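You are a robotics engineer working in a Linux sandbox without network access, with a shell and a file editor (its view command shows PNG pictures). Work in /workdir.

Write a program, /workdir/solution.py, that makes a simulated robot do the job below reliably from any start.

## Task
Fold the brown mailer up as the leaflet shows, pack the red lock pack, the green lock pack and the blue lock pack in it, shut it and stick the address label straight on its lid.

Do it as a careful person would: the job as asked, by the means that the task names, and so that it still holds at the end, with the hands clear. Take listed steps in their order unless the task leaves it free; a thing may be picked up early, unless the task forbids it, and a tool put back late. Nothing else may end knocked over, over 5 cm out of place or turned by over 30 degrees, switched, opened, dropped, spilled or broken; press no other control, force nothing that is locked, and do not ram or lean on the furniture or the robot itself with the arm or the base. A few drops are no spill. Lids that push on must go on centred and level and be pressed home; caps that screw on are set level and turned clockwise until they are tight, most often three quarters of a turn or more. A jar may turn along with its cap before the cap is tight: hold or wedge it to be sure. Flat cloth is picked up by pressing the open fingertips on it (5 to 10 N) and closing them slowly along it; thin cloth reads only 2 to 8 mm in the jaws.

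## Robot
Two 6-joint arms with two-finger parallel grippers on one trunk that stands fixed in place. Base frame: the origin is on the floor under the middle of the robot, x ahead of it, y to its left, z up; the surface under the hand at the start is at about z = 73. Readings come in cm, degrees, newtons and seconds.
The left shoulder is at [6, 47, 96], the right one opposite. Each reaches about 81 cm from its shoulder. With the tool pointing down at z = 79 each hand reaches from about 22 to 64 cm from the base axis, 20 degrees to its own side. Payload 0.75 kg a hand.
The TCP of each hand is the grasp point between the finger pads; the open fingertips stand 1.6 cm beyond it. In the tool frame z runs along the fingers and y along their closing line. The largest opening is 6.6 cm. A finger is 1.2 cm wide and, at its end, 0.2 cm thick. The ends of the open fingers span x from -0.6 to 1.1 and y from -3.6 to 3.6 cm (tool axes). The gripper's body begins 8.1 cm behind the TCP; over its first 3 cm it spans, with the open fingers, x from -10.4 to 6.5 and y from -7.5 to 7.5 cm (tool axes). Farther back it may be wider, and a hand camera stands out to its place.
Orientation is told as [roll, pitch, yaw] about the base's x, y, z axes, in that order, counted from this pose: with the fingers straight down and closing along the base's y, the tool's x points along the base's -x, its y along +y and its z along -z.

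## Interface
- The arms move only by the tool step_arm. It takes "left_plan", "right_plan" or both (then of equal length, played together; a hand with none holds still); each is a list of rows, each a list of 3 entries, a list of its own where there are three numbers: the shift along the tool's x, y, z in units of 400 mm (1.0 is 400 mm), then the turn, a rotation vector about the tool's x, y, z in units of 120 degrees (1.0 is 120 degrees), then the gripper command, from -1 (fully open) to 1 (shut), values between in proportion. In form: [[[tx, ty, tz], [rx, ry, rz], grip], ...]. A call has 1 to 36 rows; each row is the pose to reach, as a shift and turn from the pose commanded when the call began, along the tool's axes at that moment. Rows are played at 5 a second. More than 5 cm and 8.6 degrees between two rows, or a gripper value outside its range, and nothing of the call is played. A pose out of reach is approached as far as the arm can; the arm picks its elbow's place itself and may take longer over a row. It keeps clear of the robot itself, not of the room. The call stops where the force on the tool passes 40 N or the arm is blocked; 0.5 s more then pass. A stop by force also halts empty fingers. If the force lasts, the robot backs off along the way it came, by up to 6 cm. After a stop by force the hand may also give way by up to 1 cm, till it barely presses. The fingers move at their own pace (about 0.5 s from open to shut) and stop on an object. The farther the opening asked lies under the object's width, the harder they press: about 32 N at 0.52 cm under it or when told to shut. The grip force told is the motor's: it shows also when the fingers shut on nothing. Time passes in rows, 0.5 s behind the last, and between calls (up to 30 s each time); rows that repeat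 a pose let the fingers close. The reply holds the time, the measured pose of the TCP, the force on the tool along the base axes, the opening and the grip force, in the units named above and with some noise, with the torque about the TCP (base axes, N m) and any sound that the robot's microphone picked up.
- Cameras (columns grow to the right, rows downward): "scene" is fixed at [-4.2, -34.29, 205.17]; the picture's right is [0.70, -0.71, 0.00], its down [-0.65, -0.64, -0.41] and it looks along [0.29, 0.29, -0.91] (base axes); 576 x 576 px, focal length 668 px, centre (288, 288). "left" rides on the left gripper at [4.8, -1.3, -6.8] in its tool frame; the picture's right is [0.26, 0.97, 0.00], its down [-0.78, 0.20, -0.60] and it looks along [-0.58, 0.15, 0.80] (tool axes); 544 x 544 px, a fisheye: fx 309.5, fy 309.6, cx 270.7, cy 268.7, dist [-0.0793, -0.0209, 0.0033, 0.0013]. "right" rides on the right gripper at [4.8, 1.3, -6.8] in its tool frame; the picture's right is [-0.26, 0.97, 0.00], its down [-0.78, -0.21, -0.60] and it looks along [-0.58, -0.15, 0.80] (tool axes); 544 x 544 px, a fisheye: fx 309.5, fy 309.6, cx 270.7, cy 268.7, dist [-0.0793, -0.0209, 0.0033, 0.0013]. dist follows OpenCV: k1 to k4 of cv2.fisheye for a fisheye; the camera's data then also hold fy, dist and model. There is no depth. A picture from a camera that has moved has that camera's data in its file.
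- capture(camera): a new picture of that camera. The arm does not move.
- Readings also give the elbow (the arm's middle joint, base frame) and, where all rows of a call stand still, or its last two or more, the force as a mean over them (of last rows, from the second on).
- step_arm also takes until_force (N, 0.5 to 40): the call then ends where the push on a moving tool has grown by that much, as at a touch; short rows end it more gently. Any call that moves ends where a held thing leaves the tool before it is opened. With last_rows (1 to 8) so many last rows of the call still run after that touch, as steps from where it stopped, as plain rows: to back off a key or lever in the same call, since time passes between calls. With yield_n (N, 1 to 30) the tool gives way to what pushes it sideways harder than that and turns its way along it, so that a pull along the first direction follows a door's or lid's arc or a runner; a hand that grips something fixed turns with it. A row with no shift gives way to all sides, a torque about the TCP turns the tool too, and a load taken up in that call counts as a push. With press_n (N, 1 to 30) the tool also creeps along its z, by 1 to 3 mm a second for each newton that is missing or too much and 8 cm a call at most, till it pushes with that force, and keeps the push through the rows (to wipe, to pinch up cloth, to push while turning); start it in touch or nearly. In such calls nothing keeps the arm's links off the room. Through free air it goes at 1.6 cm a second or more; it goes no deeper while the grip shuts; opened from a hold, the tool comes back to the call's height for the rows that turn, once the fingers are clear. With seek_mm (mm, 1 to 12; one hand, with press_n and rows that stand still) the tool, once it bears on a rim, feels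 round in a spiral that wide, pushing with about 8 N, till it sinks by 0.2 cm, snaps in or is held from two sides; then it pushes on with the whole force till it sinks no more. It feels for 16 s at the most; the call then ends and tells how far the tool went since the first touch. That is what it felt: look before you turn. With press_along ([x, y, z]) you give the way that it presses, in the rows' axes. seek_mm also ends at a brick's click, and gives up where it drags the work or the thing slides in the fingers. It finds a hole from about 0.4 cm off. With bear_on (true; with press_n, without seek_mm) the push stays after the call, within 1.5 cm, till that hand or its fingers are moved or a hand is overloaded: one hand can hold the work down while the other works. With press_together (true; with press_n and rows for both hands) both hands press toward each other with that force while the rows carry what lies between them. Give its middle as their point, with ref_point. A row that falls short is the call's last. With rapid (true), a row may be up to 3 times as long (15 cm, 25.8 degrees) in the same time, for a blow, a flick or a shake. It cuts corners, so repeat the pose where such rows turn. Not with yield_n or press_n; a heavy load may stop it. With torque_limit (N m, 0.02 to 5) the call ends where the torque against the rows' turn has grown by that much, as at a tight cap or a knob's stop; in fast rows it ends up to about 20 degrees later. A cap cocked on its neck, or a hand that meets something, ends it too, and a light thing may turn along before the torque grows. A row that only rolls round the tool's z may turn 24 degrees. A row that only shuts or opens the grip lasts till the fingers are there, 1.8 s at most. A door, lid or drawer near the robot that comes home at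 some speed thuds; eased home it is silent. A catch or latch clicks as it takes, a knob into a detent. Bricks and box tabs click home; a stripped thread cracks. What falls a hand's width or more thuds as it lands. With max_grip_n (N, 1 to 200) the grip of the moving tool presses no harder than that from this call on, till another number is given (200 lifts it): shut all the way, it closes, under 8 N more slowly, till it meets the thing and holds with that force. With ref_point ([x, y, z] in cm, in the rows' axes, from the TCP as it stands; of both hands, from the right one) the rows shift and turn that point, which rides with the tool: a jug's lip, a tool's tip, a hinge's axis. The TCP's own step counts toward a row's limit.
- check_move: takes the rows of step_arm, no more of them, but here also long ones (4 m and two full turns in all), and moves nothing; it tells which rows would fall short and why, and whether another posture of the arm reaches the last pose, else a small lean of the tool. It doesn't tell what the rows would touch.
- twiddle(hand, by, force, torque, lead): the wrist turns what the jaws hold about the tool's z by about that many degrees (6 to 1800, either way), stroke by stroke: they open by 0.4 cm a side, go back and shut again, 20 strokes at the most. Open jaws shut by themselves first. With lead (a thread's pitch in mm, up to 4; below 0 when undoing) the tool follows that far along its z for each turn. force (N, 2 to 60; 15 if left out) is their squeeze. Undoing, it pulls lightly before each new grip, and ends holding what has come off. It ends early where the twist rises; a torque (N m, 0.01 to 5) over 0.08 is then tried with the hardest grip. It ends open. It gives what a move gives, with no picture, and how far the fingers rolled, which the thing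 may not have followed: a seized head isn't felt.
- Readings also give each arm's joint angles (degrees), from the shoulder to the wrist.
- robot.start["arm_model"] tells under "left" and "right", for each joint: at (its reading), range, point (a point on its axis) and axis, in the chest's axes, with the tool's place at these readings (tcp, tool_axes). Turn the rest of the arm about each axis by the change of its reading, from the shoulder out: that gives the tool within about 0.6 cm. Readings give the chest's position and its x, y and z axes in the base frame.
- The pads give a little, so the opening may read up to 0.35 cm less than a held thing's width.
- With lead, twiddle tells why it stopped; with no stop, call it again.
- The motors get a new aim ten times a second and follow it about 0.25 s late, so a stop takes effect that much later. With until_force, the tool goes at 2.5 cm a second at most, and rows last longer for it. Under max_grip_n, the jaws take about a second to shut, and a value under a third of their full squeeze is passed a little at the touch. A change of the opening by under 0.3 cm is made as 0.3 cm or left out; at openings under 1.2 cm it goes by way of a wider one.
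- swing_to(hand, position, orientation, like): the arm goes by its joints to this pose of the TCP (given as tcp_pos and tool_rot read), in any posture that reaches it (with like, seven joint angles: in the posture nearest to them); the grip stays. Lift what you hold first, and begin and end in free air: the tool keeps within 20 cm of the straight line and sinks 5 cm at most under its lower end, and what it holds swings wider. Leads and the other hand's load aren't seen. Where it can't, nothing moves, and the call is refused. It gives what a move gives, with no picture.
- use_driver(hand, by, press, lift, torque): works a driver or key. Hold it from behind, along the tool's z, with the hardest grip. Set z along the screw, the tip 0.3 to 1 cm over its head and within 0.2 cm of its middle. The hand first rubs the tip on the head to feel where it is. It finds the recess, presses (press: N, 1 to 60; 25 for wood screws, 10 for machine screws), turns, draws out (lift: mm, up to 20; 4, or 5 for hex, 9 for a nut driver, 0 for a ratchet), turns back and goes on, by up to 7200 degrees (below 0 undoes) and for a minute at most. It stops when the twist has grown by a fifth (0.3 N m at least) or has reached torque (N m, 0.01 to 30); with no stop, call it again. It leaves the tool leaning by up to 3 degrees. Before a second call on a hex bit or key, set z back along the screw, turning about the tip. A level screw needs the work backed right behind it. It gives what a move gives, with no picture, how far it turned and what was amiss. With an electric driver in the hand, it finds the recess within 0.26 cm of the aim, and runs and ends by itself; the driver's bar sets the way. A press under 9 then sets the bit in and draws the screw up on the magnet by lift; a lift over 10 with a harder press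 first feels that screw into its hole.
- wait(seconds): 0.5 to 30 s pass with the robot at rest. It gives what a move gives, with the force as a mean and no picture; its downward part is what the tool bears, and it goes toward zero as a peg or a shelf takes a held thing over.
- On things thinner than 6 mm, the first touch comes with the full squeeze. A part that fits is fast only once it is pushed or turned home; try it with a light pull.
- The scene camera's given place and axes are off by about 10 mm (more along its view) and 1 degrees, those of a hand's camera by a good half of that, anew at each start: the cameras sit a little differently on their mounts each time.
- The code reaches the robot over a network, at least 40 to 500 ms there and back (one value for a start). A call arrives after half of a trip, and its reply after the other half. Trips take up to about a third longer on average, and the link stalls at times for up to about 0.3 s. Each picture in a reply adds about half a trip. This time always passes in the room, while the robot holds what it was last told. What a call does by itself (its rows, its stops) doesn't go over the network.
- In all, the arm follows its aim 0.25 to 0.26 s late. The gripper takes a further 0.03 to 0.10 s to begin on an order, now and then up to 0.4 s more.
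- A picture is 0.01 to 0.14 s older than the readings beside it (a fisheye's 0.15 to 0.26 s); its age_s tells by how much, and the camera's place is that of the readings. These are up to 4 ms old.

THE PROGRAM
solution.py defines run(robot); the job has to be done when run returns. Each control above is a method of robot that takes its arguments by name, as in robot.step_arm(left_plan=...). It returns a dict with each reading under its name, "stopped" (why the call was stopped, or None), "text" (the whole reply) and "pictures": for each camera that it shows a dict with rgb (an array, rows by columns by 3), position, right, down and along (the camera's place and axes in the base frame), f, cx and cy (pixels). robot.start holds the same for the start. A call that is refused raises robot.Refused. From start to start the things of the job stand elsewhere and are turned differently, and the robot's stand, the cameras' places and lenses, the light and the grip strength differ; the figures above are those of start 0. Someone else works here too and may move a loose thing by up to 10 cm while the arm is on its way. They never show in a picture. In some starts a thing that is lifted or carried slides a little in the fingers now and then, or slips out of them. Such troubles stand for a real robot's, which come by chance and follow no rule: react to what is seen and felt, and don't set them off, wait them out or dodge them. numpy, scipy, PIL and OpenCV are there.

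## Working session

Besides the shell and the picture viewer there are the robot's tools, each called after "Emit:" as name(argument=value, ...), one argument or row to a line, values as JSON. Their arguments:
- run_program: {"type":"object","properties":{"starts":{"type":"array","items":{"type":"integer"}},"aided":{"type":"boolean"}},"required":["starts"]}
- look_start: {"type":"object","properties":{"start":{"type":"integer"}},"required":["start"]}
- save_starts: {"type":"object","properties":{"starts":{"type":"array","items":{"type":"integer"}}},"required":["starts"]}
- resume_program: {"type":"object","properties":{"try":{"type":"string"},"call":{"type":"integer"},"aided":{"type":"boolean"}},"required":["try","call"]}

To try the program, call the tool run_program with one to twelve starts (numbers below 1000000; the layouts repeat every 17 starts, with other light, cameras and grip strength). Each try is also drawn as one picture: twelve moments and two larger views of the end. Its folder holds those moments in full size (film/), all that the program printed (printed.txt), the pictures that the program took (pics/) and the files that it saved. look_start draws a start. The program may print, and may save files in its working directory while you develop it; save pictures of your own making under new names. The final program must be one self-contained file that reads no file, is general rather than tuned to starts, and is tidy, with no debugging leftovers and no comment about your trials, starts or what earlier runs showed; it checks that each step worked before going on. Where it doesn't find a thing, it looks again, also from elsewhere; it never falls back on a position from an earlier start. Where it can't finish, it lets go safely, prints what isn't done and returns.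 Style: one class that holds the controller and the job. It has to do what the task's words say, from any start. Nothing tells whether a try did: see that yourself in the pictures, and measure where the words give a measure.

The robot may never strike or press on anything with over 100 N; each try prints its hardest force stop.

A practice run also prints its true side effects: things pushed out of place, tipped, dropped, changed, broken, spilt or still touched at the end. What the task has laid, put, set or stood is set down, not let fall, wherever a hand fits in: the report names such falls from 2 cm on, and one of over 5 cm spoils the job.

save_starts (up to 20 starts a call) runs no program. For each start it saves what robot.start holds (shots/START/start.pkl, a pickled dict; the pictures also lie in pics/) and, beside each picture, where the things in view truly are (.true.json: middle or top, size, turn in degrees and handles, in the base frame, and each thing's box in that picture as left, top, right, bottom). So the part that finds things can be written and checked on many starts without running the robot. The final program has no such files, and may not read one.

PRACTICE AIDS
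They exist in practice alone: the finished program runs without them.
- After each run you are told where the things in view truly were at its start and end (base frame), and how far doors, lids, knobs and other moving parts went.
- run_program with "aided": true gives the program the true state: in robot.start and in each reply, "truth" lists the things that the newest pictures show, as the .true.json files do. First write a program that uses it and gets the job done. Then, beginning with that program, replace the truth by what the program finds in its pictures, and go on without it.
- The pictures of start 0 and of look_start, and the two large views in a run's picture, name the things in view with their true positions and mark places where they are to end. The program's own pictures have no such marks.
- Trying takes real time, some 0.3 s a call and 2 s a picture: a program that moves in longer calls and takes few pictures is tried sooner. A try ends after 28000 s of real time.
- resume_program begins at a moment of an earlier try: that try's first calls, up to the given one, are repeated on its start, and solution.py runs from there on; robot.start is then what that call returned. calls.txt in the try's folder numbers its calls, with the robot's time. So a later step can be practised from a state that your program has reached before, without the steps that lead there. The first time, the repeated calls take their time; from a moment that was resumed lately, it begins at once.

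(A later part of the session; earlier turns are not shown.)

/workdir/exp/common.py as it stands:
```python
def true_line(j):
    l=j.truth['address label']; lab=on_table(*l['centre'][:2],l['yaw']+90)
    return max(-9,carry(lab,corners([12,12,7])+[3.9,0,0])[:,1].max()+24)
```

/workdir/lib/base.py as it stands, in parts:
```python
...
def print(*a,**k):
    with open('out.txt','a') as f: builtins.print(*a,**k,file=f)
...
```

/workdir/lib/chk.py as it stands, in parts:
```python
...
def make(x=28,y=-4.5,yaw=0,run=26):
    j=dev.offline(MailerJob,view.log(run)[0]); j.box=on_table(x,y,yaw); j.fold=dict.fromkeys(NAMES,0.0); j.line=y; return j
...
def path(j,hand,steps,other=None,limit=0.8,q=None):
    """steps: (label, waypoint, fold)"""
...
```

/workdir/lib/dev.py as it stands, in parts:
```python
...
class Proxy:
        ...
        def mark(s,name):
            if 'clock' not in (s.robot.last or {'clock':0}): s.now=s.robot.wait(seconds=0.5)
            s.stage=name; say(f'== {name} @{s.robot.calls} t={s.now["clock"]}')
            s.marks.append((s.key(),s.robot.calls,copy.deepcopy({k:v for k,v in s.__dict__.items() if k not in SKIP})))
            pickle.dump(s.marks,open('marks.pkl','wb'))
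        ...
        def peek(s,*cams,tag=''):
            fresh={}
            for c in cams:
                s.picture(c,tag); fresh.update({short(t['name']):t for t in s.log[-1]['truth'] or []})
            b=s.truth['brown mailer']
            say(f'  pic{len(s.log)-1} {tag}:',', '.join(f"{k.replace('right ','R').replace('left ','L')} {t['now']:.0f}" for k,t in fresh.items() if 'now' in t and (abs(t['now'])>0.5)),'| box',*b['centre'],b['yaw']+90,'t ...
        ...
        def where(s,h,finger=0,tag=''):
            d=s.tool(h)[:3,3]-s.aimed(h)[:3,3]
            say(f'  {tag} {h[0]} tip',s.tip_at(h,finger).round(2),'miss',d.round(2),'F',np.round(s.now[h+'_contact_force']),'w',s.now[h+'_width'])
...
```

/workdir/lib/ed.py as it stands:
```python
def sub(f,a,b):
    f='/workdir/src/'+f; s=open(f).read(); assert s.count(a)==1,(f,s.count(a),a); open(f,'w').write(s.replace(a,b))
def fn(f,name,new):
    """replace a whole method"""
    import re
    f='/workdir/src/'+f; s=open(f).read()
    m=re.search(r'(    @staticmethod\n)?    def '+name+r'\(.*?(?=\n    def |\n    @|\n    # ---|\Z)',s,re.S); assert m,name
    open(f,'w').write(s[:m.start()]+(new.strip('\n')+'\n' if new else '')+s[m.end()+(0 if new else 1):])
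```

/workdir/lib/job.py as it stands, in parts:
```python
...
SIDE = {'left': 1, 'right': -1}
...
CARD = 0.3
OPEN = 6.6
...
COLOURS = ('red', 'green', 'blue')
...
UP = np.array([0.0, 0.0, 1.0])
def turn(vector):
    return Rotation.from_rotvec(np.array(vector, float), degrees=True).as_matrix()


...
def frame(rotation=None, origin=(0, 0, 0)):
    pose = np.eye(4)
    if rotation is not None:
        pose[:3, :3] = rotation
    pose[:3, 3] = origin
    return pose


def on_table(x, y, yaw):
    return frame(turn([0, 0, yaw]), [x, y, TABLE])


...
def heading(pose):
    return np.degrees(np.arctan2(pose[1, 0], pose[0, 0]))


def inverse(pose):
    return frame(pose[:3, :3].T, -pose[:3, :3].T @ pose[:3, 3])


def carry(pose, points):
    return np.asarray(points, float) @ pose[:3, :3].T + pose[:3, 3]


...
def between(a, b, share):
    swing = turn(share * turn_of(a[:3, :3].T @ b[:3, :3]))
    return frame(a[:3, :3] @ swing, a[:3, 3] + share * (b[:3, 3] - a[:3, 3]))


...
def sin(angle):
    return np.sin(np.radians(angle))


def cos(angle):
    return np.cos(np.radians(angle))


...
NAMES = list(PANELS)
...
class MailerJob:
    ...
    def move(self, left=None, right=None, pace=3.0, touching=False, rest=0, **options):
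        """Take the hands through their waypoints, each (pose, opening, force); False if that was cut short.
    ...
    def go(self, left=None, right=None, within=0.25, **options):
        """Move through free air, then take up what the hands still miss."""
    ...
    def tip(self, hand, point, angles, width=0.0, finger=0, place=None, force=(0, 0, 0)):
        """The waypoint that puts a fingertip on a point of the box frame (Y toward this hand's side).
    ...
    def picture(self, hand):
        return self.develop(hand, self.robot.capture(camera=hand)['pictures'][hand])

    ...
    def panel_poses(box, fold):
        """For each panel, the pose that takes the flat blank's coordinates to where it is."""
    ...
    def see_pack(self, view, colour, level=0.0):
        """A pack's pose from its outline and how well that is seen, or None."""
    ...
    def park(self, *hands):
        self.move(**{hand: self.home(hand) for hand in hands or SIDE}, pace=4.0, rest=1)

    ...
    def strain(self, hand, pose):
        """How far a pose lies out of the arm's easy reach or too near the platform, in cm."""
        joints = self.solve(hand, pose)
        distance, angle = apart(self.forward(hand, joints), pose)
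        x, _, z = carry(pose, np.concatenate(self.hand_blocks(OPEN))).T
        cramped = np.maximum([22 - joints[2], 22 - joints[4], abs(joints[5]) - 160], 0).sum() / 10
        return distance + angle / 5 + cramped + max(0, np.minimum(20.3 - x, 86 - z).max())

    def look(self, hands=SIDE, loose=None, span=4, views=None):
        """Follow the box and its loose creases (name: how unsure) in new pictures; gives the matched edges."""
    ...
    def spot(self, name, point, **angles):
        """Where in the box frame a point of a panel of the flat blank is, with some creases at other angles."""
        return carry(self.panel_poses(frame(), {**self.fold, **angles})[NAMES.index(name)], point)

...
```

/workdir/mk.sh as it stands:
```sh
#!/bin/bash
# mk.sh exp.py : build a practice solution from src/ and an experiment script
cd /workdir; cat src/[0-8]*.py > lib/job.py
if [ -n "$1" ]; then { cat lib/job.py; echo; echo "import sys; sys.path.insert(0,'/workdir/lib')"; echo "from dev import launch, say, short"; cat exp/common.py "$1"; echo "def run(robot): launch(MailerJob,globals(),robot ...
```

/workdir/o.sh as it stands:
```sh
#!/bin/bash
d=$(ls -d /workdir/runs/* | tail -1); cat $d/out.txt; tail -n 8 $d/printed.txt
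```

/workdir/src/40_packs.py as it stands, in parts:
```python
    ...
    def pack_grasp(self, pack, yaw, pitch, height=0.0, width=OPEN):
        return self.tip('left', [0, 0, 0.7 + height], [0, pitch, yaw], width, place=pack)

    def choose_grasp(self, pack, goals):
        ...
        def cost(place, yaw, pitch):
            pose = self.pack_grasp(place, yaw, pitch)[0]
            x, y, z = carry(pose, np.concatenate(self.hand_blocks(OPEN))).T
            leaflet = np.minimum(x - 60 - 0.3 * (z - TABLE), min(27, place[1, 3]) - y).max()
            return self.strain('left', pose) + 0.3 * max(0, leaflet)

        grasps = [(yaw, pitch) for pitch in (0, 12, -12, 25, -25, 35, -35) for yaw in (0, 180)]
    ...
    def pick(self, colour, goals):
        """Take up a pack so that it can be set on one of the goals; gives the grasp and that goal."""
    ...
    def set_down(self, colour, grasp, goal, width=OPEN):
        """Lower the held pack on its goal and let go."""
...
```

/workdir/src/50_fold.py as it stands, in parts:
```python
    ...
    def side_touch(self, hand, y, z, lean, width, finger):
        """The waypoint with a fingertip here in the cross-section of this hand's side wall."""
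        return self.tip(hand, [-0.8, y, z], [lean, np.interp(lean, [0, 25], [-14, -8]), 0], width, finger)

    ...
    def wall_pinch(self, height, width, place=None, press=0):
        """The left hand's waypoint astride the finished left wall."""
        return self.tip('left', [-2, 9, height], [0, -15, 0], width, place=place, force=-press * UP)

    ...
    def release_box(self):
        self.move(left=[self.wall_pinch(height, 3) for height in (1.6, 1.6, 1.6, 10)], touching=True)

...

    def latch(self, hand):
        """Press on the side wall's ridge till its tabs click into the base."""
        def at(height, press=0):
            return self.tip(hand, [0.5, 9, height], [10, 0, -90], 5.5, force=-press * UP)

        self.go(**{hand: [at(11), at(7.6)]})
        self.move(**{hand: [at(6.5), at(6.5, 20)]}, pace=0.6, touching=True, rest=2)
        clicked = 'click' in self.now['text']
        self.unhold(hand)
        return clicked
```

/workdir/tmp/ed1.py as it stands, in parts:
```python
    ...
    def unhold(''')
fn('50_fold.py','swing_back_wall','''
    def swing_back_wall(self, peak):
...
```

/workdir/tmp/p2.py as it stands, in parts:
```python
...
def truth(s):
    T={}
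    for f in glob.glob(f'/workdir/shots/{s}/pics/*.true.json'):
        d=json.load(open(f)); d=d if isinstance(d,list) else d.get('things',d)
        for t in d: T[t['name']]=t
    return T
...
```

```bash
cd /workdir && cat lib/ed.py lib/chk.py
python3 - <<'E'
import sys; sys.path.insert(0,'lib')
from ed import *
fn('50_fold.py','latch','''    def latch(self, hand):
        """Stroke down the side wall with a light pinch till its tabs click into the base; gives the clicks."""
        def at(height, width, press=0):
            return *self.side_touch(hand, 9, height, 0, width, 0)[:2], -press * UP

        self.move(**{hand: at(2.4, 3)}, pace=1.5)
        self.move(**{hand: at(2.4, 0)}, touching=True, rest=5, max_grip_n=7)
        clicks = self.now['text'].count('click')
        self.move(**{hand: [at(1.9, 0, 8), at(0.9, 0, 8)]}, pace=0.4, touching=True, rest=1)
        clicks += self.now['text'].count('click')
        self.move(**{hand: [at(height, 3.5) for height in (0.9, 0.9, 0.9, 10)]}, touching=True, max_grip_n=200)
        return clicks
''')
sub('40_packs.py','''            return self.strain('left', pose) + 0.3 * max(0, leaflet)
''','''            along, across, ahead = carry(inverse(lid), np.stack([x, y, z], 1)).T
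            behind = np.min([along - 12, 30 - along, 14 - np.abs(across), 0.5 - ahead], 0).max()
            return self.strain('left', pose) + 0.3 * max(0, leaflet) + 0.3 * max(0, behind)

        lid = self.panel_poses(self.box, self.fold)[NAMES.index('lid')]''')
E
cat >> src/40_packs.py <<'E'

    def pack_in(self, colour, point):
        """Carry a pack round the open lid and set it on this point in the box."""
        def beside(x, height):
            return self.box @ frame(turn([-15, 0, 0]), [x, 20, height]) @ frame((inverse(self.box) @ goal)[:3, :3])

        grasp, goal = self.pick(colour, [self.box @ frame(turn([0, 0, yaw]), point) for yaw in (0, 180)])
        way = [beside(max(0, (inverse(self.box) @ self.packs[colour])[0, 3] - 5), 5), beside(0, 5), beside(0, 8.5),
               frame(None, (8.5 - point[2]) * UP) @ goal]
        self.move(left=[self.pack_grasp(place, *grasp, 0, 3.5) for place in way]); self.where('left')
        self.set_down(colour, grasp, goal, 5.6); self.where('left')
        sight = self.see_pack(self.picture('left'), colour, point[2])
        say('  in', None if sight is None else ((inverse(self.box) @ sight[0])[:3, 3], heading(inverse(self.box) @ sight[0])), self.truth[colour + ' lock pack']['centre'])
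        self.move(left=[self.pack_grasp(place, *grasp, 1) for place in way[:1:-1]], pace=4.0)
E
cat > exp/e39.py <<'E'
def script(j):
    if j.stage=='boxed':
        j.fold.update({'right outer':90,'right top':81,'right inner':98,'right front ear':90,'right back ear':90})
        j.park('right'); goal=on_table(31,j.line,0)
        j.move(left=[j.wall_pinch(1.6,0,between(j.box,goal,s),3) for s in (0,0.5,1)],pace=1.5,touching=True,rest=1); j.box=goal
        j.release_box(); j.park('left'); j.look(loose={'lid':5}); j.mark('near')
    if j.stage=='near':
        for c,p in zip(COLOURS,([0.4,-2.85,CARD],[0.4,2.85,CARD],[0.4,0,CARD+2])):
            j.pack_in(c,p)
        j.park(); j.look(loose={'lid':5}); j.mark('packed')
E
./mk.sh exp/e39.py; sed -n 8,30p src/40_packs.py
```

```text
def sub(f,a,b):
    f='/workdir/src/'+f; s=open(f).read(); assert s.count(a)==1,(f,s.count(a),a); open(f,'w').write(s.replace(a,b))
def fn(f,name,new):
    """replace a whole method"""
    import re
    f='/workdir/src/'+f; s=open(f).read()
    m=re.search(r'(    @staticmethod\n)?    def '+name+r'\(.*?(?=\n    def |\n    @|\n    # ---|\Z)',s,re.S); assert m,name
    open(f,'w').write(s[:m.start()]+(new.strip('\n')+'\n' if new else '')+s[m.end()+(0 if new else 1):])
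"""Offline reach and clearance checks."""
import sys; sys.path.insert(0,'/workdir/lib')
import numpy as np, importlib, job, dev, view
from job import *
np.set_printoptions(precision=1,suppress=True,linewidth=200)
def make(x=28,y=-4.5,yaw=0,run=26):
    j=dev.offline(MailerJob,view.log(run)[0]); j.box=on_table(x,y,yaw); j.fold=dict.fromkeys(NAMES,0.0); j.line=y; return j
def panel_points(j):
    g=np.argwhere(j.panel_map[::6,::6]>=0); idx=j.panel_map[::6,::6][g[:,0],g[:,1]].astype(int)
    return idx,np.c_[g*6/20-32,np.full(len(g),0.15)]
def hulls(w): return [ConvexHull(b).equations for b in MailerJob.hand_blocks(w)]
BN=['f+','s+','f-','s-','rail','fish','d405','wrist']
def clear(j,pose,w,fold,box=None,limit=1.0):
    idx,P=panel_points(j); W=j.placed(j.panel_poses(j.box if box is None else box,fold),idx,P); T=carry(inverse(pose),W); out={}
    for n,H in zip(BN,hulls(w)):
        d=(T@H[:,:3].T+H[:,3]).max(1)-0.15
        for k in np.unique(idx[d<limit]):
            out[f"{n}:{NAMES[k].replace('right ','R').replace('left ','L')}"]=round(float(d[idx==k].min()),1)
    return out
def hand_gap(a,wa,b,wb):
    pts=[]
    for B in MailerJob.hand_blocks(wa):
        s=np.linspace(0,1,6)[:,None,None,None]; pts.append((B[:,None]*s+B[None]*(1-s)).reshape(-1,3))
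    T=carry(inverse(b)@a,np.concatenate(pts))
    return min((T@H[:,:3].T+H[:,3]).max(1).min() for H in hulls(wb))
def path(j,hand,steps,other=None,limit=0.8,q=None):
    """steps: (label, waypoint, fold)"""
    last=j.home(hand)[0]
    if q is None: q=j.solve(hand,last,np.array([45,15,85,0,80,45.0]))
    for label,(pose,w,*_),fold in steps:
        q=j.solve(hand,pose)
        last=pose; d,a=apart(j.forward(hand,q),pose)
        B=np.concatenate(j.hand_blocks(w)); P=carry(pose,B)
        plat=np.maximum(P[:,0]-18,P[:,2]-83.7).min()
        print(f"{label:>8} reach {d+a/5:.1f} q {q.round().astype(int)} table {P[B[:,2]<0,2].min()-73:.1f} plat {plat:.1f} xmax {P[:,0].max():.0f}",
              f"hands {hand_gap(pose,w,other[0],other[1]):.1f}" if other else '',clear(j,pose,w,{**j.fold,**fold},limit=limit))
    return q
_C={}
def cloud(j,folds,skip=()):
    idx,P=panel_points(j); keep=~np.isin(idx,[NAMES.index(n) for n in skip])
    W=np.concatenate([j.placed(j.panel_poses(j.box,{**j.fold,**f}),idx[keep],P[keep]) for f in folds])
    return W[W[:,2]>73.6]
def gap(W,pose,w):
    w=round(w,1)
    if w not in _C: _C[w]=hulls(w)
    T=carry(inverse(pose),W); T=T[(np.abs(T[:,1])<11)&(T[:,2]<4)&(T[:,0]<9)]
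    return min((T@H[:,:3].T+H[:,3]).max(1).min() for H in _C[w])-0.15 if len(T) else 9
def low(pose,w):
    B=np.concatenate(MailerJob.hand_blocks(w)); return carry(pose,B[B[:,2]<0])[:,2].min()-73
        """The grasp (yaw, pitch) and the first of the goals that the left hand reaches with it."""
        def cost(place, yaw, pitch):
            pose = self.pack_grasp(place, yaw, pitch)[0]
            x, y, z = carry(pose, np.concatenate(self.hand_blocks(OPEN))).T
            leaflet = np.minimum(x - 60 - 0.3 * (z - TABLE), min(27, place[1, 3]) - y).max()
            along, across, ahead = carry(inverse(lid), np.stack([x, y, z], 1)).T
            behind = np.min([along - 12, 30 - along, 14 - np.abs(across), 0.5 - ahead], 0).max()
            return self.strain('left', pose) + 0.3 * max(0, leaflet) + 0.3 * max(0, behind)

        lid = self.panel_poses(self.box, self.fold)[NAMES.index('lid')]
        grasps = [(yaw, pitch) for pitch in (0, 12, -12, 25, -25, 35, -35) for yaw in (0, 180)]
        costs = {grasp: cost(pack, *grasp) + abs(grasp[1]) / 200 for grasp in grasps}
        options = []
        for goal in goals:
            for grasp in sorted(grasps, key=costs.get)[:6]:
                options.append((costs[grasp] + cost(goal, *grasp), grasp, goal))
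                if options[-1][0] < 0.3:
                    return options[-1][1:]
        return min(options, key=lambda option: option[0])[1:]

    def pick(self, colour, goals):
        """Take up a pack so that it can be set on one of the goals; gives the grasp and that goal."""
        for _ in range(3):
```

Emit:
resume_program(
  try="071_start4",
  call=364,
  aided=true,
)

```text
start 4: the program ran to its end; ended at 896 s after 58 calls; force stops 0; side effects: none; picture: runs/072_start4/film.png
truly, at the start (base frame, cm): brown mailer middle [28.7, -3.6, 73.1], turned -103.0 degrees; red lock pack middle [26.3, 26.7, 74.0], turned -96.0 degrees; brown mailer inside top [29.1, -3.6, 73.3], turned -103.0 degrees; green lock pack middle [37.5, 25.1, 74.0], turned 89.0 degrees; blue lock pack middle [45.9, 14.7, 74.0], turned -88.0 degrees; address label middle [49.5, -35.0, 80.5], turned -111.0 degrees; brown mailer left inner wall middle [33.1, 15.4, 73.1], turned to 0.0 degrees (shut 90.0, open 0.0); brown mailer left wall top middle [32.3, 12.0, 73.1], turned to 0.0 degrees (shut 90.0, open 0.0); brown mailer left back ear middle [40.0, 5.7, 73.1], turned to 0.0 degrees (shut 90.0, open 0.0); brown mailer left outer wall middle [31.5, 8.6, 73.1], turned to -0.0 degrees (shut 90.0, open 0.0); brown mailer right back ear middle [34.7, -16.9, 73.1], turned to 0.0 degrees (shut 90.0, open 0.0); brown mailer left lid wing middle [48.6, 2.6, 73.1], turned to 0.0 degrees (shut 90.0, open 0.0); brown mailer right outer wall middle [25.8, -15.7, 73.1], turned to -0.0 degrees (shut 90.0, open 0.0); brown mailer right wall top middle [25.0, -19.1, 73.1], turned to 0.0 degrees (shut 90.0, open 0.0); brown mailer back wall middle [37.5, -5.6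, 73.1], turned to -0.0 degrees (shut 90.0, open 0.0); brown mailer right inner wall middle [24.3, -22.5, 73.1], turned to 0.0 degrees (shut 90.0, open 0.0)
truly, at the end (base frame, cm): brown mailer middle [30.8, 1.3, 73.1], turned -90.0 degrees; red lock pack middle [31.3, -1.6, 74.3], turned -90.0 degrees; brown mailer inside top [31.2, 1.3, 73.3], turned -90.0 degrees; green lock pack middle [31.2, 4.5, 74.3], turned -89.0 degrees; blue lock pack middle [31.1, 1.5, 76.3], turned 91.0 degrees; address label middle [49.5, -35.0, 80.5], turned -111.0 degrees; brown mailer left lid wing middle [39.7, 11.8, 84.5], turned to 8.3 degrees (shut 90.0, open 0.0); brown mailer right lid wing middle [40.0, -9.2, 84.4], turned to 0.0 degrees (shut 90.0, open 0.0); brown mailer left wall top middle [30.8, 10.3, 79.5], turned to 80.9 degrees (shut 90.0, open 0.0); brown mailer right wall top middle [30.9, -7.7, 79.5], turned to 81.8 degrees (shut 90.0, open 0.0); brown mailer right outer wall middle [30.9, -8.1, 76.3], turned to 89.6 degrees (shut 90.0, open 0.0); brown mailer left outer wall middle [30.8, 10.6, 76.3], turned to 89.6 degrees (shut 90.0, open 0.0); brown mailer left inner wall middle [30.8, 9.9, 76.5], turned to 98.4 degrees (shut 90.0, open 0.0); brown mailer right inner wall middle [30.9, -7.3, 76.4], turned to 97.4 degrees (shut 90.0, open 0.0); brown mailer left back ear middle [34.1, 10.3, 76.2], turned to 89.5 degrees (shut 90.0, open 0.0); brown mailer right back ear middle [34.2, -7.7, 76.2], turned to 89.5 degrees (shut 90.0, open 0.0)
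truly, parts that move: brown mailer left inner wall turns from 90 (shut) to 0 (open) degrees: 0 at the start, 0 to 99.3 on the way, 98.4 at the end; brown mailer left wall top turns from 90 (shut) to 0 (open) degrees: 0 at the start, 0 to 81.6 on the way, 80.9 at the end; brown mailer left back ear turns from 90 (shut) to 0 (open) degrees: 0 at the start, 0 to 89.6 on the way, 89.5 at the end; brown mailer left outer wall turns from 90 (shut) to 0 (open) degrees: -0 at the start, -0 to 90 on the way, 89.6 at the end; brown mailer right back ear turns from 90 (shut) to 0 (open) degrees: 0 at the start, 0 to 89.6 on the way, 89.5 at the end; brown mailer left lid wing turns from 90 (shut) to 0 (open) degrees: 0 at the start, 0 to 8.3 on the way, 8.3 at the end; brown mailer right outer wall turns from 90 (shut) to 0 (open) degrees: -0 at the start, -0 to 90 on the way, 89.6 at the end; brown mailer right wall top turns from 90 (shut) to 0 (open) degrees: 0 at the start, 0 to 81.8 on the way, 81.8 at the end
```

```bash
cd /workdir && ./o.sh; python3 lib/view.py - "range(len(L))" 4 380
```

```text
resumed 0.02 071_start4 boxed
  look1 [30.9  1.5] 1.1 err [0.1 0.3 0.1] good 599/682 lid -31/None
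== near @371 t=800.9
   l tip [ 0.02 -2.37  8.96] miss [-0.4   0.47 -0.25] F [-3. 10.  2.] w 4.59
   l tip [ 0.41 -2.79  7.86] miss [ 0.01  0.06 -0.04] F [ 1. -2. -6.] w 5.58
  in (array([ 0.86, -3.18,  0.3 ]), np.float64(-0.599092091667957)) [31.4, -1.7, 74.3]
   l tip [0.37 3.01 8.96] miss [-0.05  0.15 -0.25] F [-2.  7.  1.] w 4.59
   l tip [0.66 3.08 8.12] miss [0.25 0.23 0.22] F [ 1. -2. -6.] w 5.58
  in (array([0.83, 3.  , 0.3 ]), np.float64(179.50999548172223)) [31.2, 4.5, 74.3]
   l tip [0.68 0.33 9.3 ] miss [0.27 0.33 0.09] F [-4.  9.  1.] w 4.59
   l tip [0.27 0.07 9.95] miss [-0.14  0.07  0.05] F [ 0. -1. -7.] w 5.58
  in (array([ 0.31, -0.  ,  2.3 ]), np.float64(179.66129711122323)) [31.1, 1.5, 76.3]
  look9 [31.   1.5] -0.1 err [ 0.2  0.2 -0.1] good 542/689 lid -31/None
== packed @422 t=895.6
end @422 t=895.6
```

View /workdir/tmp/a.png

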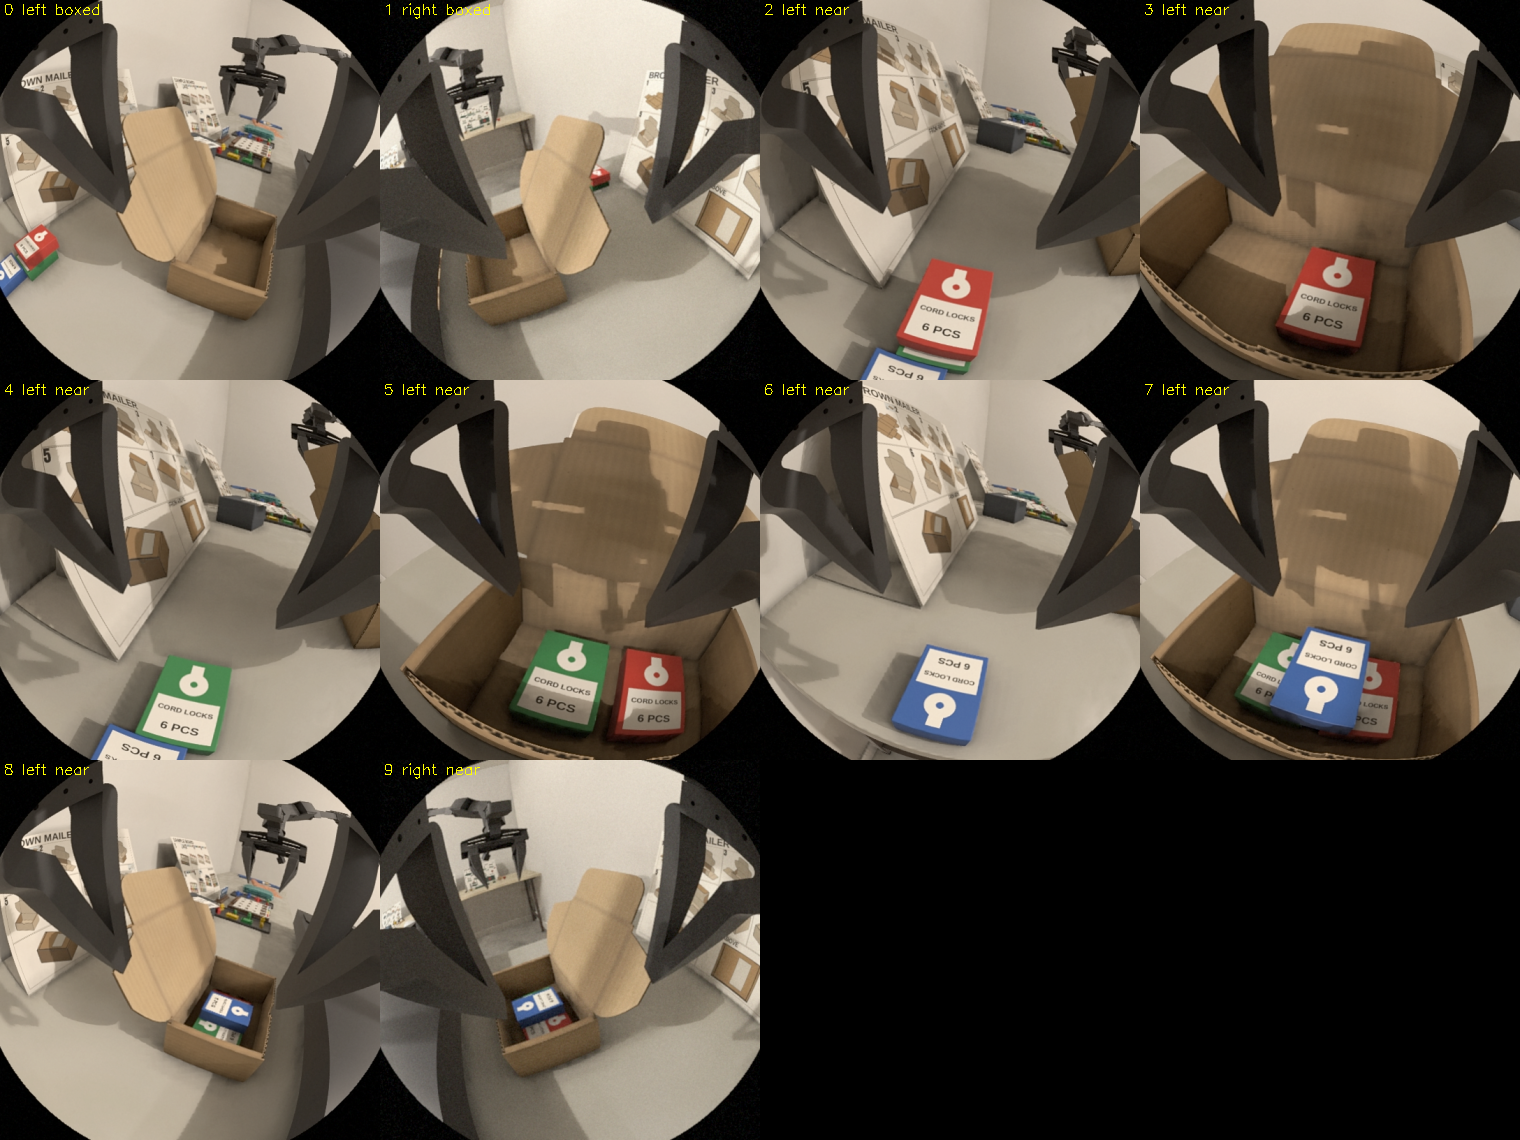

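```bash
cd /workdir && cat > src/60_shut.py <<'E'

    # ------------------------------------------------------------------ shutting

    def lid_touch(self, hand, lid, y, ahead, width, finger, height=6.5):
        """The waypoint with the jaws astride the lid, a fingertip being this far ahead of the card's middle."""
        place = self.box @ frame(turn([0, -lid, 0]), [5.9, 0, 6.3 + CARD / 2])
        return self.tip(hand, [-ahead, y, height], [56, 0, 90], width, finger, place)

    def take_lid(self, hand):
        """Pinch the lid beside its unfolded wing and set it upright."""
        lid = self.fold['lid'] + self.fold['back'] - 90
        self.go(**{hand: [self.lid_touch(hand, lid, y, 0.4, 6, 0) for y in (19, 15.5)]})
        self.move(**{hand: self.lid_touch(hand, lid, 6.5, 0.4, 6, 0)}, pace=2.0)
        self.move(**{hand: [self.lid_touch(hand, angle, 6.5, 0, width, 0) for angle, width in ((lid / 2, 2), (0, 0.3), (0, 0))]},
                  pace=0.6, touching=True, rest=2, max_grip_n=12)
        self.fold.update(back=90, lid=0)
        return self.now[hand + '_width'] > 0.12

    def crease_tuck(self, peak):
        """Push the tuck flap over with the shut fingertips of the right hand."""
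        def at(angle, lift=0.0):
            x, y, z = self.spot('tuck', [27.7, -3, -0.3], tuck=angle)
            return self.tip('right', [x, -y, z + lift], [25, 0, 0])

        start = self.fold['tuck'] - 40
        self.move(right=[at(start, lift) for lift in (5, 0)])
        self.move(right=[at(angle) for angle in np.linspace(start + 15, peak, 10)], pace=1.2, touching=True, rest=3); self.peek('right','left')
        self.move(right=[at(angle, lift) for angle, lift in ((90, 0.5), (60, 2), (60, 5))], touching=True)
        self.fold['tuck'] = 0.55 * peak

    def wing_touch(self, hand, angle, reach=4.3):
        """The waypoint with the near fingertip on the outside of a wing and the far one behind the lid."""
        ahead = reach * sin(angle)
        width = np.interp(angle, [110, 135], [OPEN, ahead + 0.5])
        return self.lid_touch(hand, 0, 8.2 + reach * cos(angle), ahead, width, 1, 7)

    def fold_wing(self, hand):
        """Push a wing round and pinch it on the lid."""
        start = self.fold[f'{hand} wing'] - 35
        self.move(**{hand: [self.wing_touch(hand, start, reach) for reach in (9, 4.3)]})
        self.move(**{hand: [self.wing_touch(hand, angle) for angle in np.linspace(start + 15, 110, 9)]}, pace=1.2, touching=True); self.peek(hand)
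        self.move(**{hand: [self.wing_touch(hand, angle) for angle in (122, 135, 150, 165)]}, pace=0.6, touching=True, rest=2); self.peek(hand)
        self.move(**{hand: self.lid_touch(hand, 0, 4.2, 0, 0, 0, 7)}, pace=0.4, touching=True, rest=2, max_grip_n=12); self.peek(hand); self.where(hand)

    def leave_wing(self, hand):
        return [self.wing_touch(hand, angle, reach) for angle, reach in ((165, 4.3), (135, 4.3), (110, 4.3), (80, 4.5), (50, 7), (25, 12))]
E
./mk.sh; cat > tmp/p14.py <<'E'
import sys; sys.path.insert(0,'/workdir/lib')
from chk import *
j=make(31,1.5,0,72); j.fold.update(view.log(72)[-1]['state']['fold']); print({k:round(v) for k,v in j.fold.items()})
L='left';R='right'
path(j,L,[(f'y{y}',j.lid_touch(L,-32,y,0.4,6,0),{}) for y in (19,15.5,10,6.5)])
j.fold.update(back=90,lid=0)
hold=j.lid_touch(L,0,6.5,0,0.3,0)
path(j,L,[('hold',hold,{'tuck':118})])
def at(angle,lift=0):
    x, y, z = j.spot('tuck', [27.7, -3, -0.3], tuck=angle)
    return j.tip('right', [x, -y, z + lift], [25, 0, 0])
path(j,R,[(f't{a}',at(a,l),{'tuck':max(a,0)}) for a,l in ((-40,5),(-40,0),(0,0),(45,0),(90,0),(118,0))],hold)
j.fold['tuck']=65
path(j,R,[(f'w{a}',j.wing_touch(R,a,r),{'right wing':max(a,0)}) for a,r in ((-35,9),(-35,4.3),(0,4.3),(45,4.3),(90,4.3),(110,4.3),(135,4.3),(165,4.3))],hold)
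hold=j.lid_touch(R,0,4.2,0,0.3,0,7); j.fold['right wing']=178
path(j,L,[(f'w{a}',j.wing_touch(L,a,r),{'left wing':max(a,0)}) for a,r in ((-35,9),(-35,4.3),(0,4.3),(45,4.3),(90,4.3),(110,4.3),(135,4.3),(165,4.3))],hold)
E
python3 tmp/p14.py
```

```text
{'base': 0, 'front': 90, 'back': 88, 'lid': -31, 'tuck': 0, 'left front ear': 90, 'left back ear': 90, 'left wing': 8, 'left outer': 90, 'left top': 81, 'left inner': 98, 'right front ear': 90, 'right back ear': 90, 'right wing': 0, 'right outer': 90, 'right top': 81, 'right inner': 98}
     y19 reach 0.0 q [ 12  33 105  65  74 -99] table 10.1 plat 17.6 xmax 52  {}
   y15.5 reach 0.0 q [ 17  34 103  68  72 -97] table 10.1 plat 17.6 xmax 52  {}
     y10 reach 0.0 q [ 24  37  97  71  68 -92] table 10.1 plat 17.6 xmax 52  {}
    y6.5 reach 0.0 q [ 28  39  93  73  66 -89] table 10.1 plat 17.6 xmax 52  {}
    hold reach 0.0 q [  35   24  115   89   43 -128] table 12.4 plat 11.3 xmax 44  {'f+:lid': -0.0, 'f+:Lwing': 0.1, 'f-:lid': -0.0, 'f-:tuck': 0.7, 'f-:Lwing': -0.3, 's-:Lwing': -0.4}
    t-40 reach 0.0 q [47 29 63 18 70 43] table 30.8 plat 20.1 xmax 52 hands 8.9 {}
    t-40 reach 0.0 q [47 31 70 19 62 40] table 25.8 plat 16.4 xmax 52 hands 7.8 {}
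      t0 reach 0.0 q [49 27 74 19 61 43] table 27.0 plat 16.9 xmax 49 hands 8.8 {'f+:tuck': -0.4, 'f-:tuck': -0.4}
     t45 reach 0.0 q [52 23 81 18 57 44] table 26.2 plat 15.5 xmax 46 hands 8.1 {'f+:tuck': -0.0, 'f-:tuck': -0.1}
     t90 reach 0.0 q [53 23 87 19 51 44] table 23.5 plat 12.8 xmax 45 hands 6.6 {'f+:tuck': 0.2, 'f-:tuck': 0.2}
    t118 reach 0.0 q [53 25 88 20 48 42] table 21.5 plat 12.1 xmax 45 hands 7.3 {'f+:tuck': 0.1, 'f-:tuck': -0.0}
    w-35 reach 0.0 q [  21   30  102   75   53 -121] table 12.9 plat 19.9 xmax 53 hands 17.5 {}
    w-35 reach 0.0 q [  27   29  105   79   49 -121] table 12.9 plat 17.2 xmax 50 hands 14.4 {}
      w0 reach 0.0 q [  28   25  111   82   48 -125] table 12.9 plat 14.7 xmax 48 hands 15.0 {'f+:Rwing': -0.2}
     w45 reach 0.0 q [  32   23  116   87   45 -128] table 12.9 plat 11.7 xmax 45 hands 14.0 {'f+:Rwing': -0.2}
     w90 reach 0.0 q [  37   24  114   90   41 -126] table 12.9 plat 10.4 xmax 44 hands 11.6 {'f+:Rwing': -0.2}
    w110 reach 0.0 q [  38   25  112   89   40 -124] table 12.9 plat 10.7 xmax 44 hands 10.4 {'f+:Rwing': -0.2}
    w135 reach 0.0 q [  41   26  110   90   39 -123] table 12.9 plat 10.1 xmax 43 hands 9.1 {'f+:tuck': 0.7, 'f+:Rwing': -0.2, 'f-:lid': 0.4, 'f-:tuck': 0.8, 'f-:Rwing': 0.7}
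    w165 reach 0.0 q [  41   28  107   88   39 -121] table 12.9 plat 11.1 xmax 44 hands 8.2 {'f+:tuck': -0.4, 'f+:Rwing': -0.2, 's+:tuck': 0.3, 'f-:lid': 0.4, 'f-:tuck': 0.8, 'f-:Rwing': 0.7}
    w-35 reach 0.0 q [  17   29  105   73   56 -123] table 12.9 plat 19.9 xmax 53 hands 15.9 {}
    w-35 reach 0.0 q [  24   27  108   78   51 -124] table 12.9 plat 17.2 xmax 50 hands 12.7 {}
      w0 reach 0.0 q [  24   24  114   81   50 -127] table 12.9 plat 14.7 xmax 48 hands 13.3 {'f-:Lwing': -0.2}
     w45 reach 0.0 q [  28   21  120   86   47 -130] table 12.9 plat 11.7 xmax 45 hands 12.3 {'f-:Lwing': -0.3}
     w90 reach 0.0 q [  33   21  119   89   44 -129] table 12.9 plat 10.4 xmax 44 hands 9.8 {'f-:Lwing': -0.2}
    w110 reach 0.0 q [  35   23  116   89   43 -128] table 12.9 plat 10.7 xmax 44 hands 8.6 {'f-:Lwing': -0.2}
    w135 reach 0.0 q [  37   23  115   90   41 -127] table 12.9 plat 10.1 xmax 43 hands 7.2 {'f+:lid': 0.4, 'f+:tuck': 0.8, 'f+:Lwing': 0.6, 'f-:tuck': 0.8, 'f-:Lwing': -0.2}
    w165 reach 0.0 q [  38   25  111   89   41 -124] table 12.9 plat 11.1 xmax 44 hands 6.3 {'f+:lid': 0.4, 'f+:tuck': 0.8, 'f+:Lwing': 0.7, 'f-:tuck': -0.3, 'f-:Lwing': -0.2, 's-:tuck': 0.3}
```

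```bash
cd /workdir && sed -i 's/\[56, 0, 90\], width, finger, place/[60, 0, 90], width, finger, place/; s/ahead, width, 1, 7)/ahead, width, 1)/; s/4.2, 0, 0, 0, 7)/4.2, 0, 0, 0)/' src/60_shut.py && cat > exp/e40.py <<'E'
def script(j):
    if j.stage=='packed':
        say(j.take_lid('left')); j.where('left'); j.peek('right')
        j.crease_tuck(118); j.peek('right'); j.mark('tuck')
    if j.stage=='tuck':
        j.fold_wing('right')
        j.move(left=[j.lid_touch('left',0,y,0,5,0) for y in (6.5,6.5,17)],touching=True,max_grip_n=200)
        j.fold_wing('left'); j.mark('pinched wings')
    if j.stage=='pinched wings':
        j.move(**{h:j.leave_wing(h) for h in SIDE},pace=1.2,touching=True,max_grip_n=200)
        j.fold.update({'left wing':100,'right wing':100,'lid':-10})
        j.park(); j.look(loose={'lid':15,'tuck':8,'left wing':8,'right wing':8}); j.peek('scene'); j.mark('creased')
E
./mk.sh exp/e40.py
```

```text
(no output)
```

Emit:
resume_program(
  try="072_start4",
  call=422,
  aided=true,
)

```text
start 4: the program ran to its end; ended at 961 s after 38 calls; force stops 0; side effects: order box right side is still touched; picture: runs/073_start4/film.png
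truly, at the start (base frame, cm): brown mailer middle [28.7, -3.6, 73.1], turned -103.0 degrees; red lock pack middle [26.3, 26.7, 74.0], turned -96.0 degrees; brown mailer inside top [29.1, -3.6, 73.3], turned -103.0 degrees; green lock pack middle [37.5, 25.1, 74.0], turned 89.0 degrees; blue lock pack middle [45.9, 14.7, 74.0], turned -88.0 degrees; address label middle [49.5, -35.0, 80.5], turned -111.0 degrees; brown mailer left inner wall middle [33.1, 15.4, 73.1], turned to 0.0 degrees (shut 90.0, open 0.0); brown mailer left wall top middle [32.3, 12.0, 73.1], turned to 0.0 degrees (shut 90.0, open 0.0); brown mailer left back ear middle [40.0, 5.7, 73.1], turned to 0.0 degrees (shut 90.0, open 0.0); brown mailer left outer wall middle [31.5, 8.6, 73.1], turned to -0.0 degrees (shut 90.0, open 0.0); brown mailer right back ear middle [34.7, -16.9, 73.1], turned to 0.0 degrees (shut 90.0, open 0.0); brown mailer left lid wing middle [48.6, 2.6, 73.1], turned to 0.0 degrees (shut 90.0, open 0.0); brown mailer right outer wall middle [25.8, -15.7, 73.1], turned to -0.0 degrees (shut 90.0, open 0.0); brown mailer right wall top middle [25.0, -19.1, 73.1], turned to 0.0 degrees (shut 90.0, open 0.0); brown mailer back wall middle [37.5, -5.6, 73.1], turned to -0.0 degrees (shut 90.0, open 0.0); brown mailer right inner wall middle [24.3, -22.5, 73.1], turned to 0.0 degrees (shut 90.0, open 0.0)
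truly, at the end (base frame, cm): brown mailer middle [24.4, -1.1, 73.1], turned -96.0 degrees; red lock pack middle [24.0, -4.1, 74.3], turned -93.0 degrees; brown mailer inside top [24.8, -1.1, 73.3], turned -96.0 degrees; green lock pack middle [24.3, 1.9, 74.3], turned -90.0 degrees; blue lock pack middle [24.2, -1.2, 76.3], turned 89.0 degrees; address label middle [49.5, -35.0, 80.5], turned -111.0 degrees; brown mailer right lid wing middle [29.3, -12.1, 85.3], turned to 1.7 degrees (shut 90.0, open 0.0); brown mailer left lid wing middle [31.0, 8.8, 85.3], turned to 12.9 degrees (shut 90.0, open 0.0); brown mailer tuck flap middle [31.0, -1.7, 93.7], turned to -0.4 degrees (shut 90.0, open 0.0); brown mailer lid middle [30.5, -1.7, 85.2], turned to -3.9 degrees (shut 90.0, open 0.0); brown mailer right wall top middle [23.5, -10.0, 79.5], turned to 81.8 degrees (shut 90.0, open 0.0); brown mailer left wall top middle [25.3, 7.9, 79.5], turned to 80.9 degrees (shut 90.0, open 0.0); brown mailer right back ear middle [26.7, -10.3, 76.1], turned to 89.5 degrees (shut 90.0, open 0.0); brown mailer right outer wall middle [23.4, -10.4, 76.3], turned to 89.6 degrees (shut 90.0, open 0.0); brown mailer right inner wall middle [23.5, -9.6, 76.4], turned to 97.4 degrees (shut 90.0, open 0.0); brown mailer left back ear middle [28.5, 7.6, 76.1], turned to 89.5 degrees (shut 90.0, open 0.0)
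truly, parts that move: brown mailer left inner wall turns from 90 (shut) to 0 (open) degrees: 0 at the start, 0 to 99.3 on the way, 98.3 at the end; brown mailer left wall top turns from 90 (shut) to 0 (open) degrees: 0 at the start, 0 to 81.2 on the way, 80.9 at the end; brown mailer left back ear turns from 90 (shut) to 0 (open) degrees: 0 at the start, 0 to 89.5 on the way, 89.5 at the end; brown mailer left outer wall turns from 90 (shut) to 0 (open) degrees: -0 at the start, -0 to 90 on the way, 89.6 at the end; brown mailer right back ear turns from 90 (shut) to 0 (open) degrees: 0 at the start, 0 to 89.5 on the way, 89.5 at the end; brown mailer left lid wing turns from 90 (shut) to 0 (open) degrees: 0 at the start, 0 to 14.3 on the way, 12.9 at the end; brown mailer right outer wall turns from 90 (shut) to 0 (open) degrees: -0 at the start, -0 to 89.6 on the way, 89.6 at the end; brown mailer right wall top turns from 90 (shut) to 0 (open) degrees: 0 at the start, 0 to 81.8 on the way, 81.8 at the end
```

```bash
cd /workdir && ./o.sh; python3 lib/view.py - "range(len(L))" 5 310
```

```text
resumed 0.4 072_start4 packed
True
   l tip [ 5.73  6.41 13.52] miss [-0.18 -0.09  0.57] F [ 4. -2.  0.] w 0.24
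  pic0 : Lwing 7, lid -2, Ltop 81, Linner 98, Louter 90, back 90, Lfront ear 90, Rtop 82 | box 30.3 1.0 73.1 1.0 tilt 0
  pic2 : Lwing 10, tuck 7, lid 8, Ltop 81, Lback ear 90, Linner 98, Louter 90, Lfront ear 90, Rtop 82 | box 29.6 1.9 73.2 -11.0 tilt 0
  pic3 : Lwing 10, tuck 1, lid -2, Ltop 81, Linner 98, Louter 90, back 91, front 90, Rtop 82 | box 30.0 1.5 73.2 -3.0 tilt 0
== tuck @435 t=921.0
  pic4 : Lwing 12, Rwing 8, lid -3, Ltop 81, Linner 98, Louter 90, Rtop 82, Rback ear 90, back 91 | box 28.5 3.4 73.2 -16.0 tilt 0
  pic5 : Lwing 12, Rwing 2, lid -4, Ltop 81, Rtop 82, back 91, Linner 98, Rback ear 90, Louter 90 | box 28.8 2.9 73.2 -12.0 tilt 0
  pic6 : Lwing 12, Rwing 2, lid -4, Ltop 81, Rtop 82, back 91, Rback ear 90, Linner 98, Louter 90 | box 29.0 2.5 73.1 -9.0 tilt 0
   r tip [ 6.1   4.3  13.09] miss [ 0.18 -0.1   0.14] F [-5. -4.  4.] w 0.0
  pic7 : Lwing 14, lid -2, Rwing 2, back 91, Ltop 81, Rtop 82, Rback ear 90, Linner 98, Louter 90 | box 26.1 -0.9 73.1 2.0 tilt 0
  pic8 : Lwing 13, lid -2, Rwing 2, back 91, Ltop 81, Lback ear 90, Rtop 82, Rback ear 90, Linner 98, Louter 90 | box 26.1 -0.9 73.1 2.0 tilt 0
  pic9 : Lwing 13, lid -2, Rwing 2, back 91, Ltop 81, Lback ear 90, Rtop 82, Rback ear 90, Linner 98, Louter 90 | box 26.1 -0.9 73.1 2.0 tilt 0
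   l tip [ 5.86  4.28 12.87] miss [-0.05  0.07 -0.07] F [-5.  3.  2.] w 0.0
== pinched wings @451 t=948.0
   poor look 0.5434782608695652
   poor look 0.35443037974683544
  look13 [24.6 -0.8] -5.7 err [0.2 0.3 0.3] good 290/489 lid -3/-4 tuck 64/0 Lwing 100/13 Rwing 100/2
  pic14 : Rwing 2, Lwing 13, lid -4, Rtop 82, Ltop 81, Rback ear 90, Router 90, Rinner 97, Louter 90 | box 24.4 -1.1 73.1 -6.0 tilt 0
== creased @460 t=960.7
end @460 t=960.7
```

View /workdir/tmp/a.png

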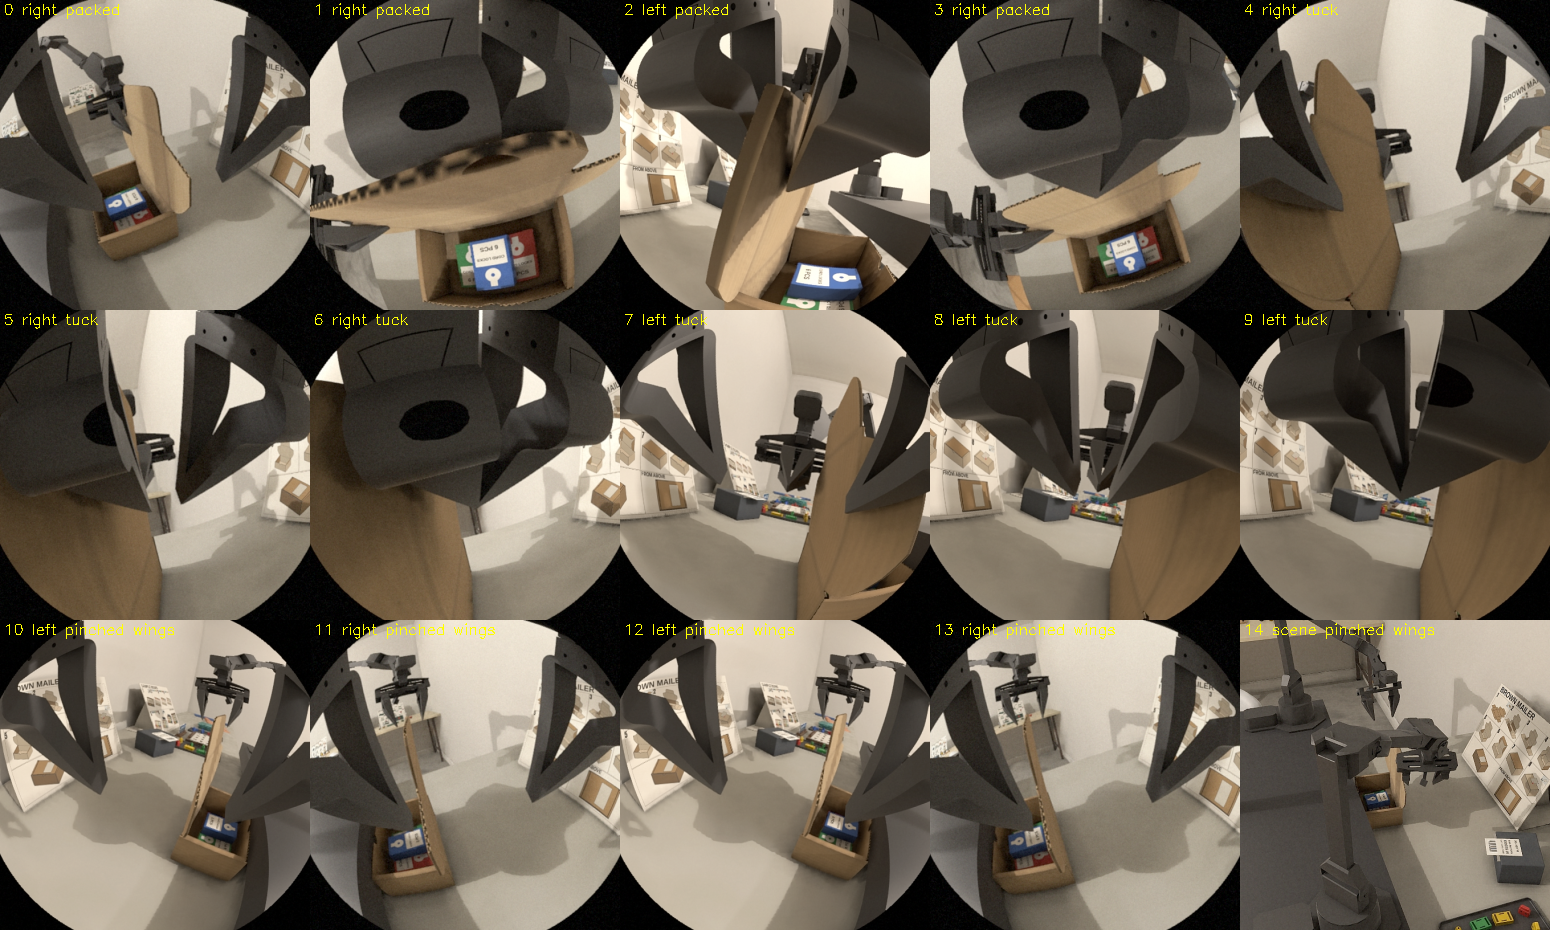

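```bash
cd /workdir && sed -i 's/pace=0.6, touching=True, rest=2, max_grip_n=12/pace=0.6, touching=True, rest=2/; s/\[27.7, -3, -0.3\]/[28.3, 1, -0.3]/; s/rest=2, max_grip_n=12)/rest=2)/; s/(angle, 6.5, 0, width, 0)/(angle, 6, 0, width, 0)/' src/60_shut.py && cat > exp/e40.py <<'E'
def script(j):
    if j.stage=='packed':
        say(j.take_lid('left')); j.where('left'); say(j.now['left_grasp_force']); j.peek('right')
        j.crease_tuck(118); j.peek('right'); j.mark('tuck')
    if j.stage=='tuck':
        j.fold_wing('right')
        j.mark('right wing')
E
./mk.sh exp/e40.py
```

```text
(no output)
```

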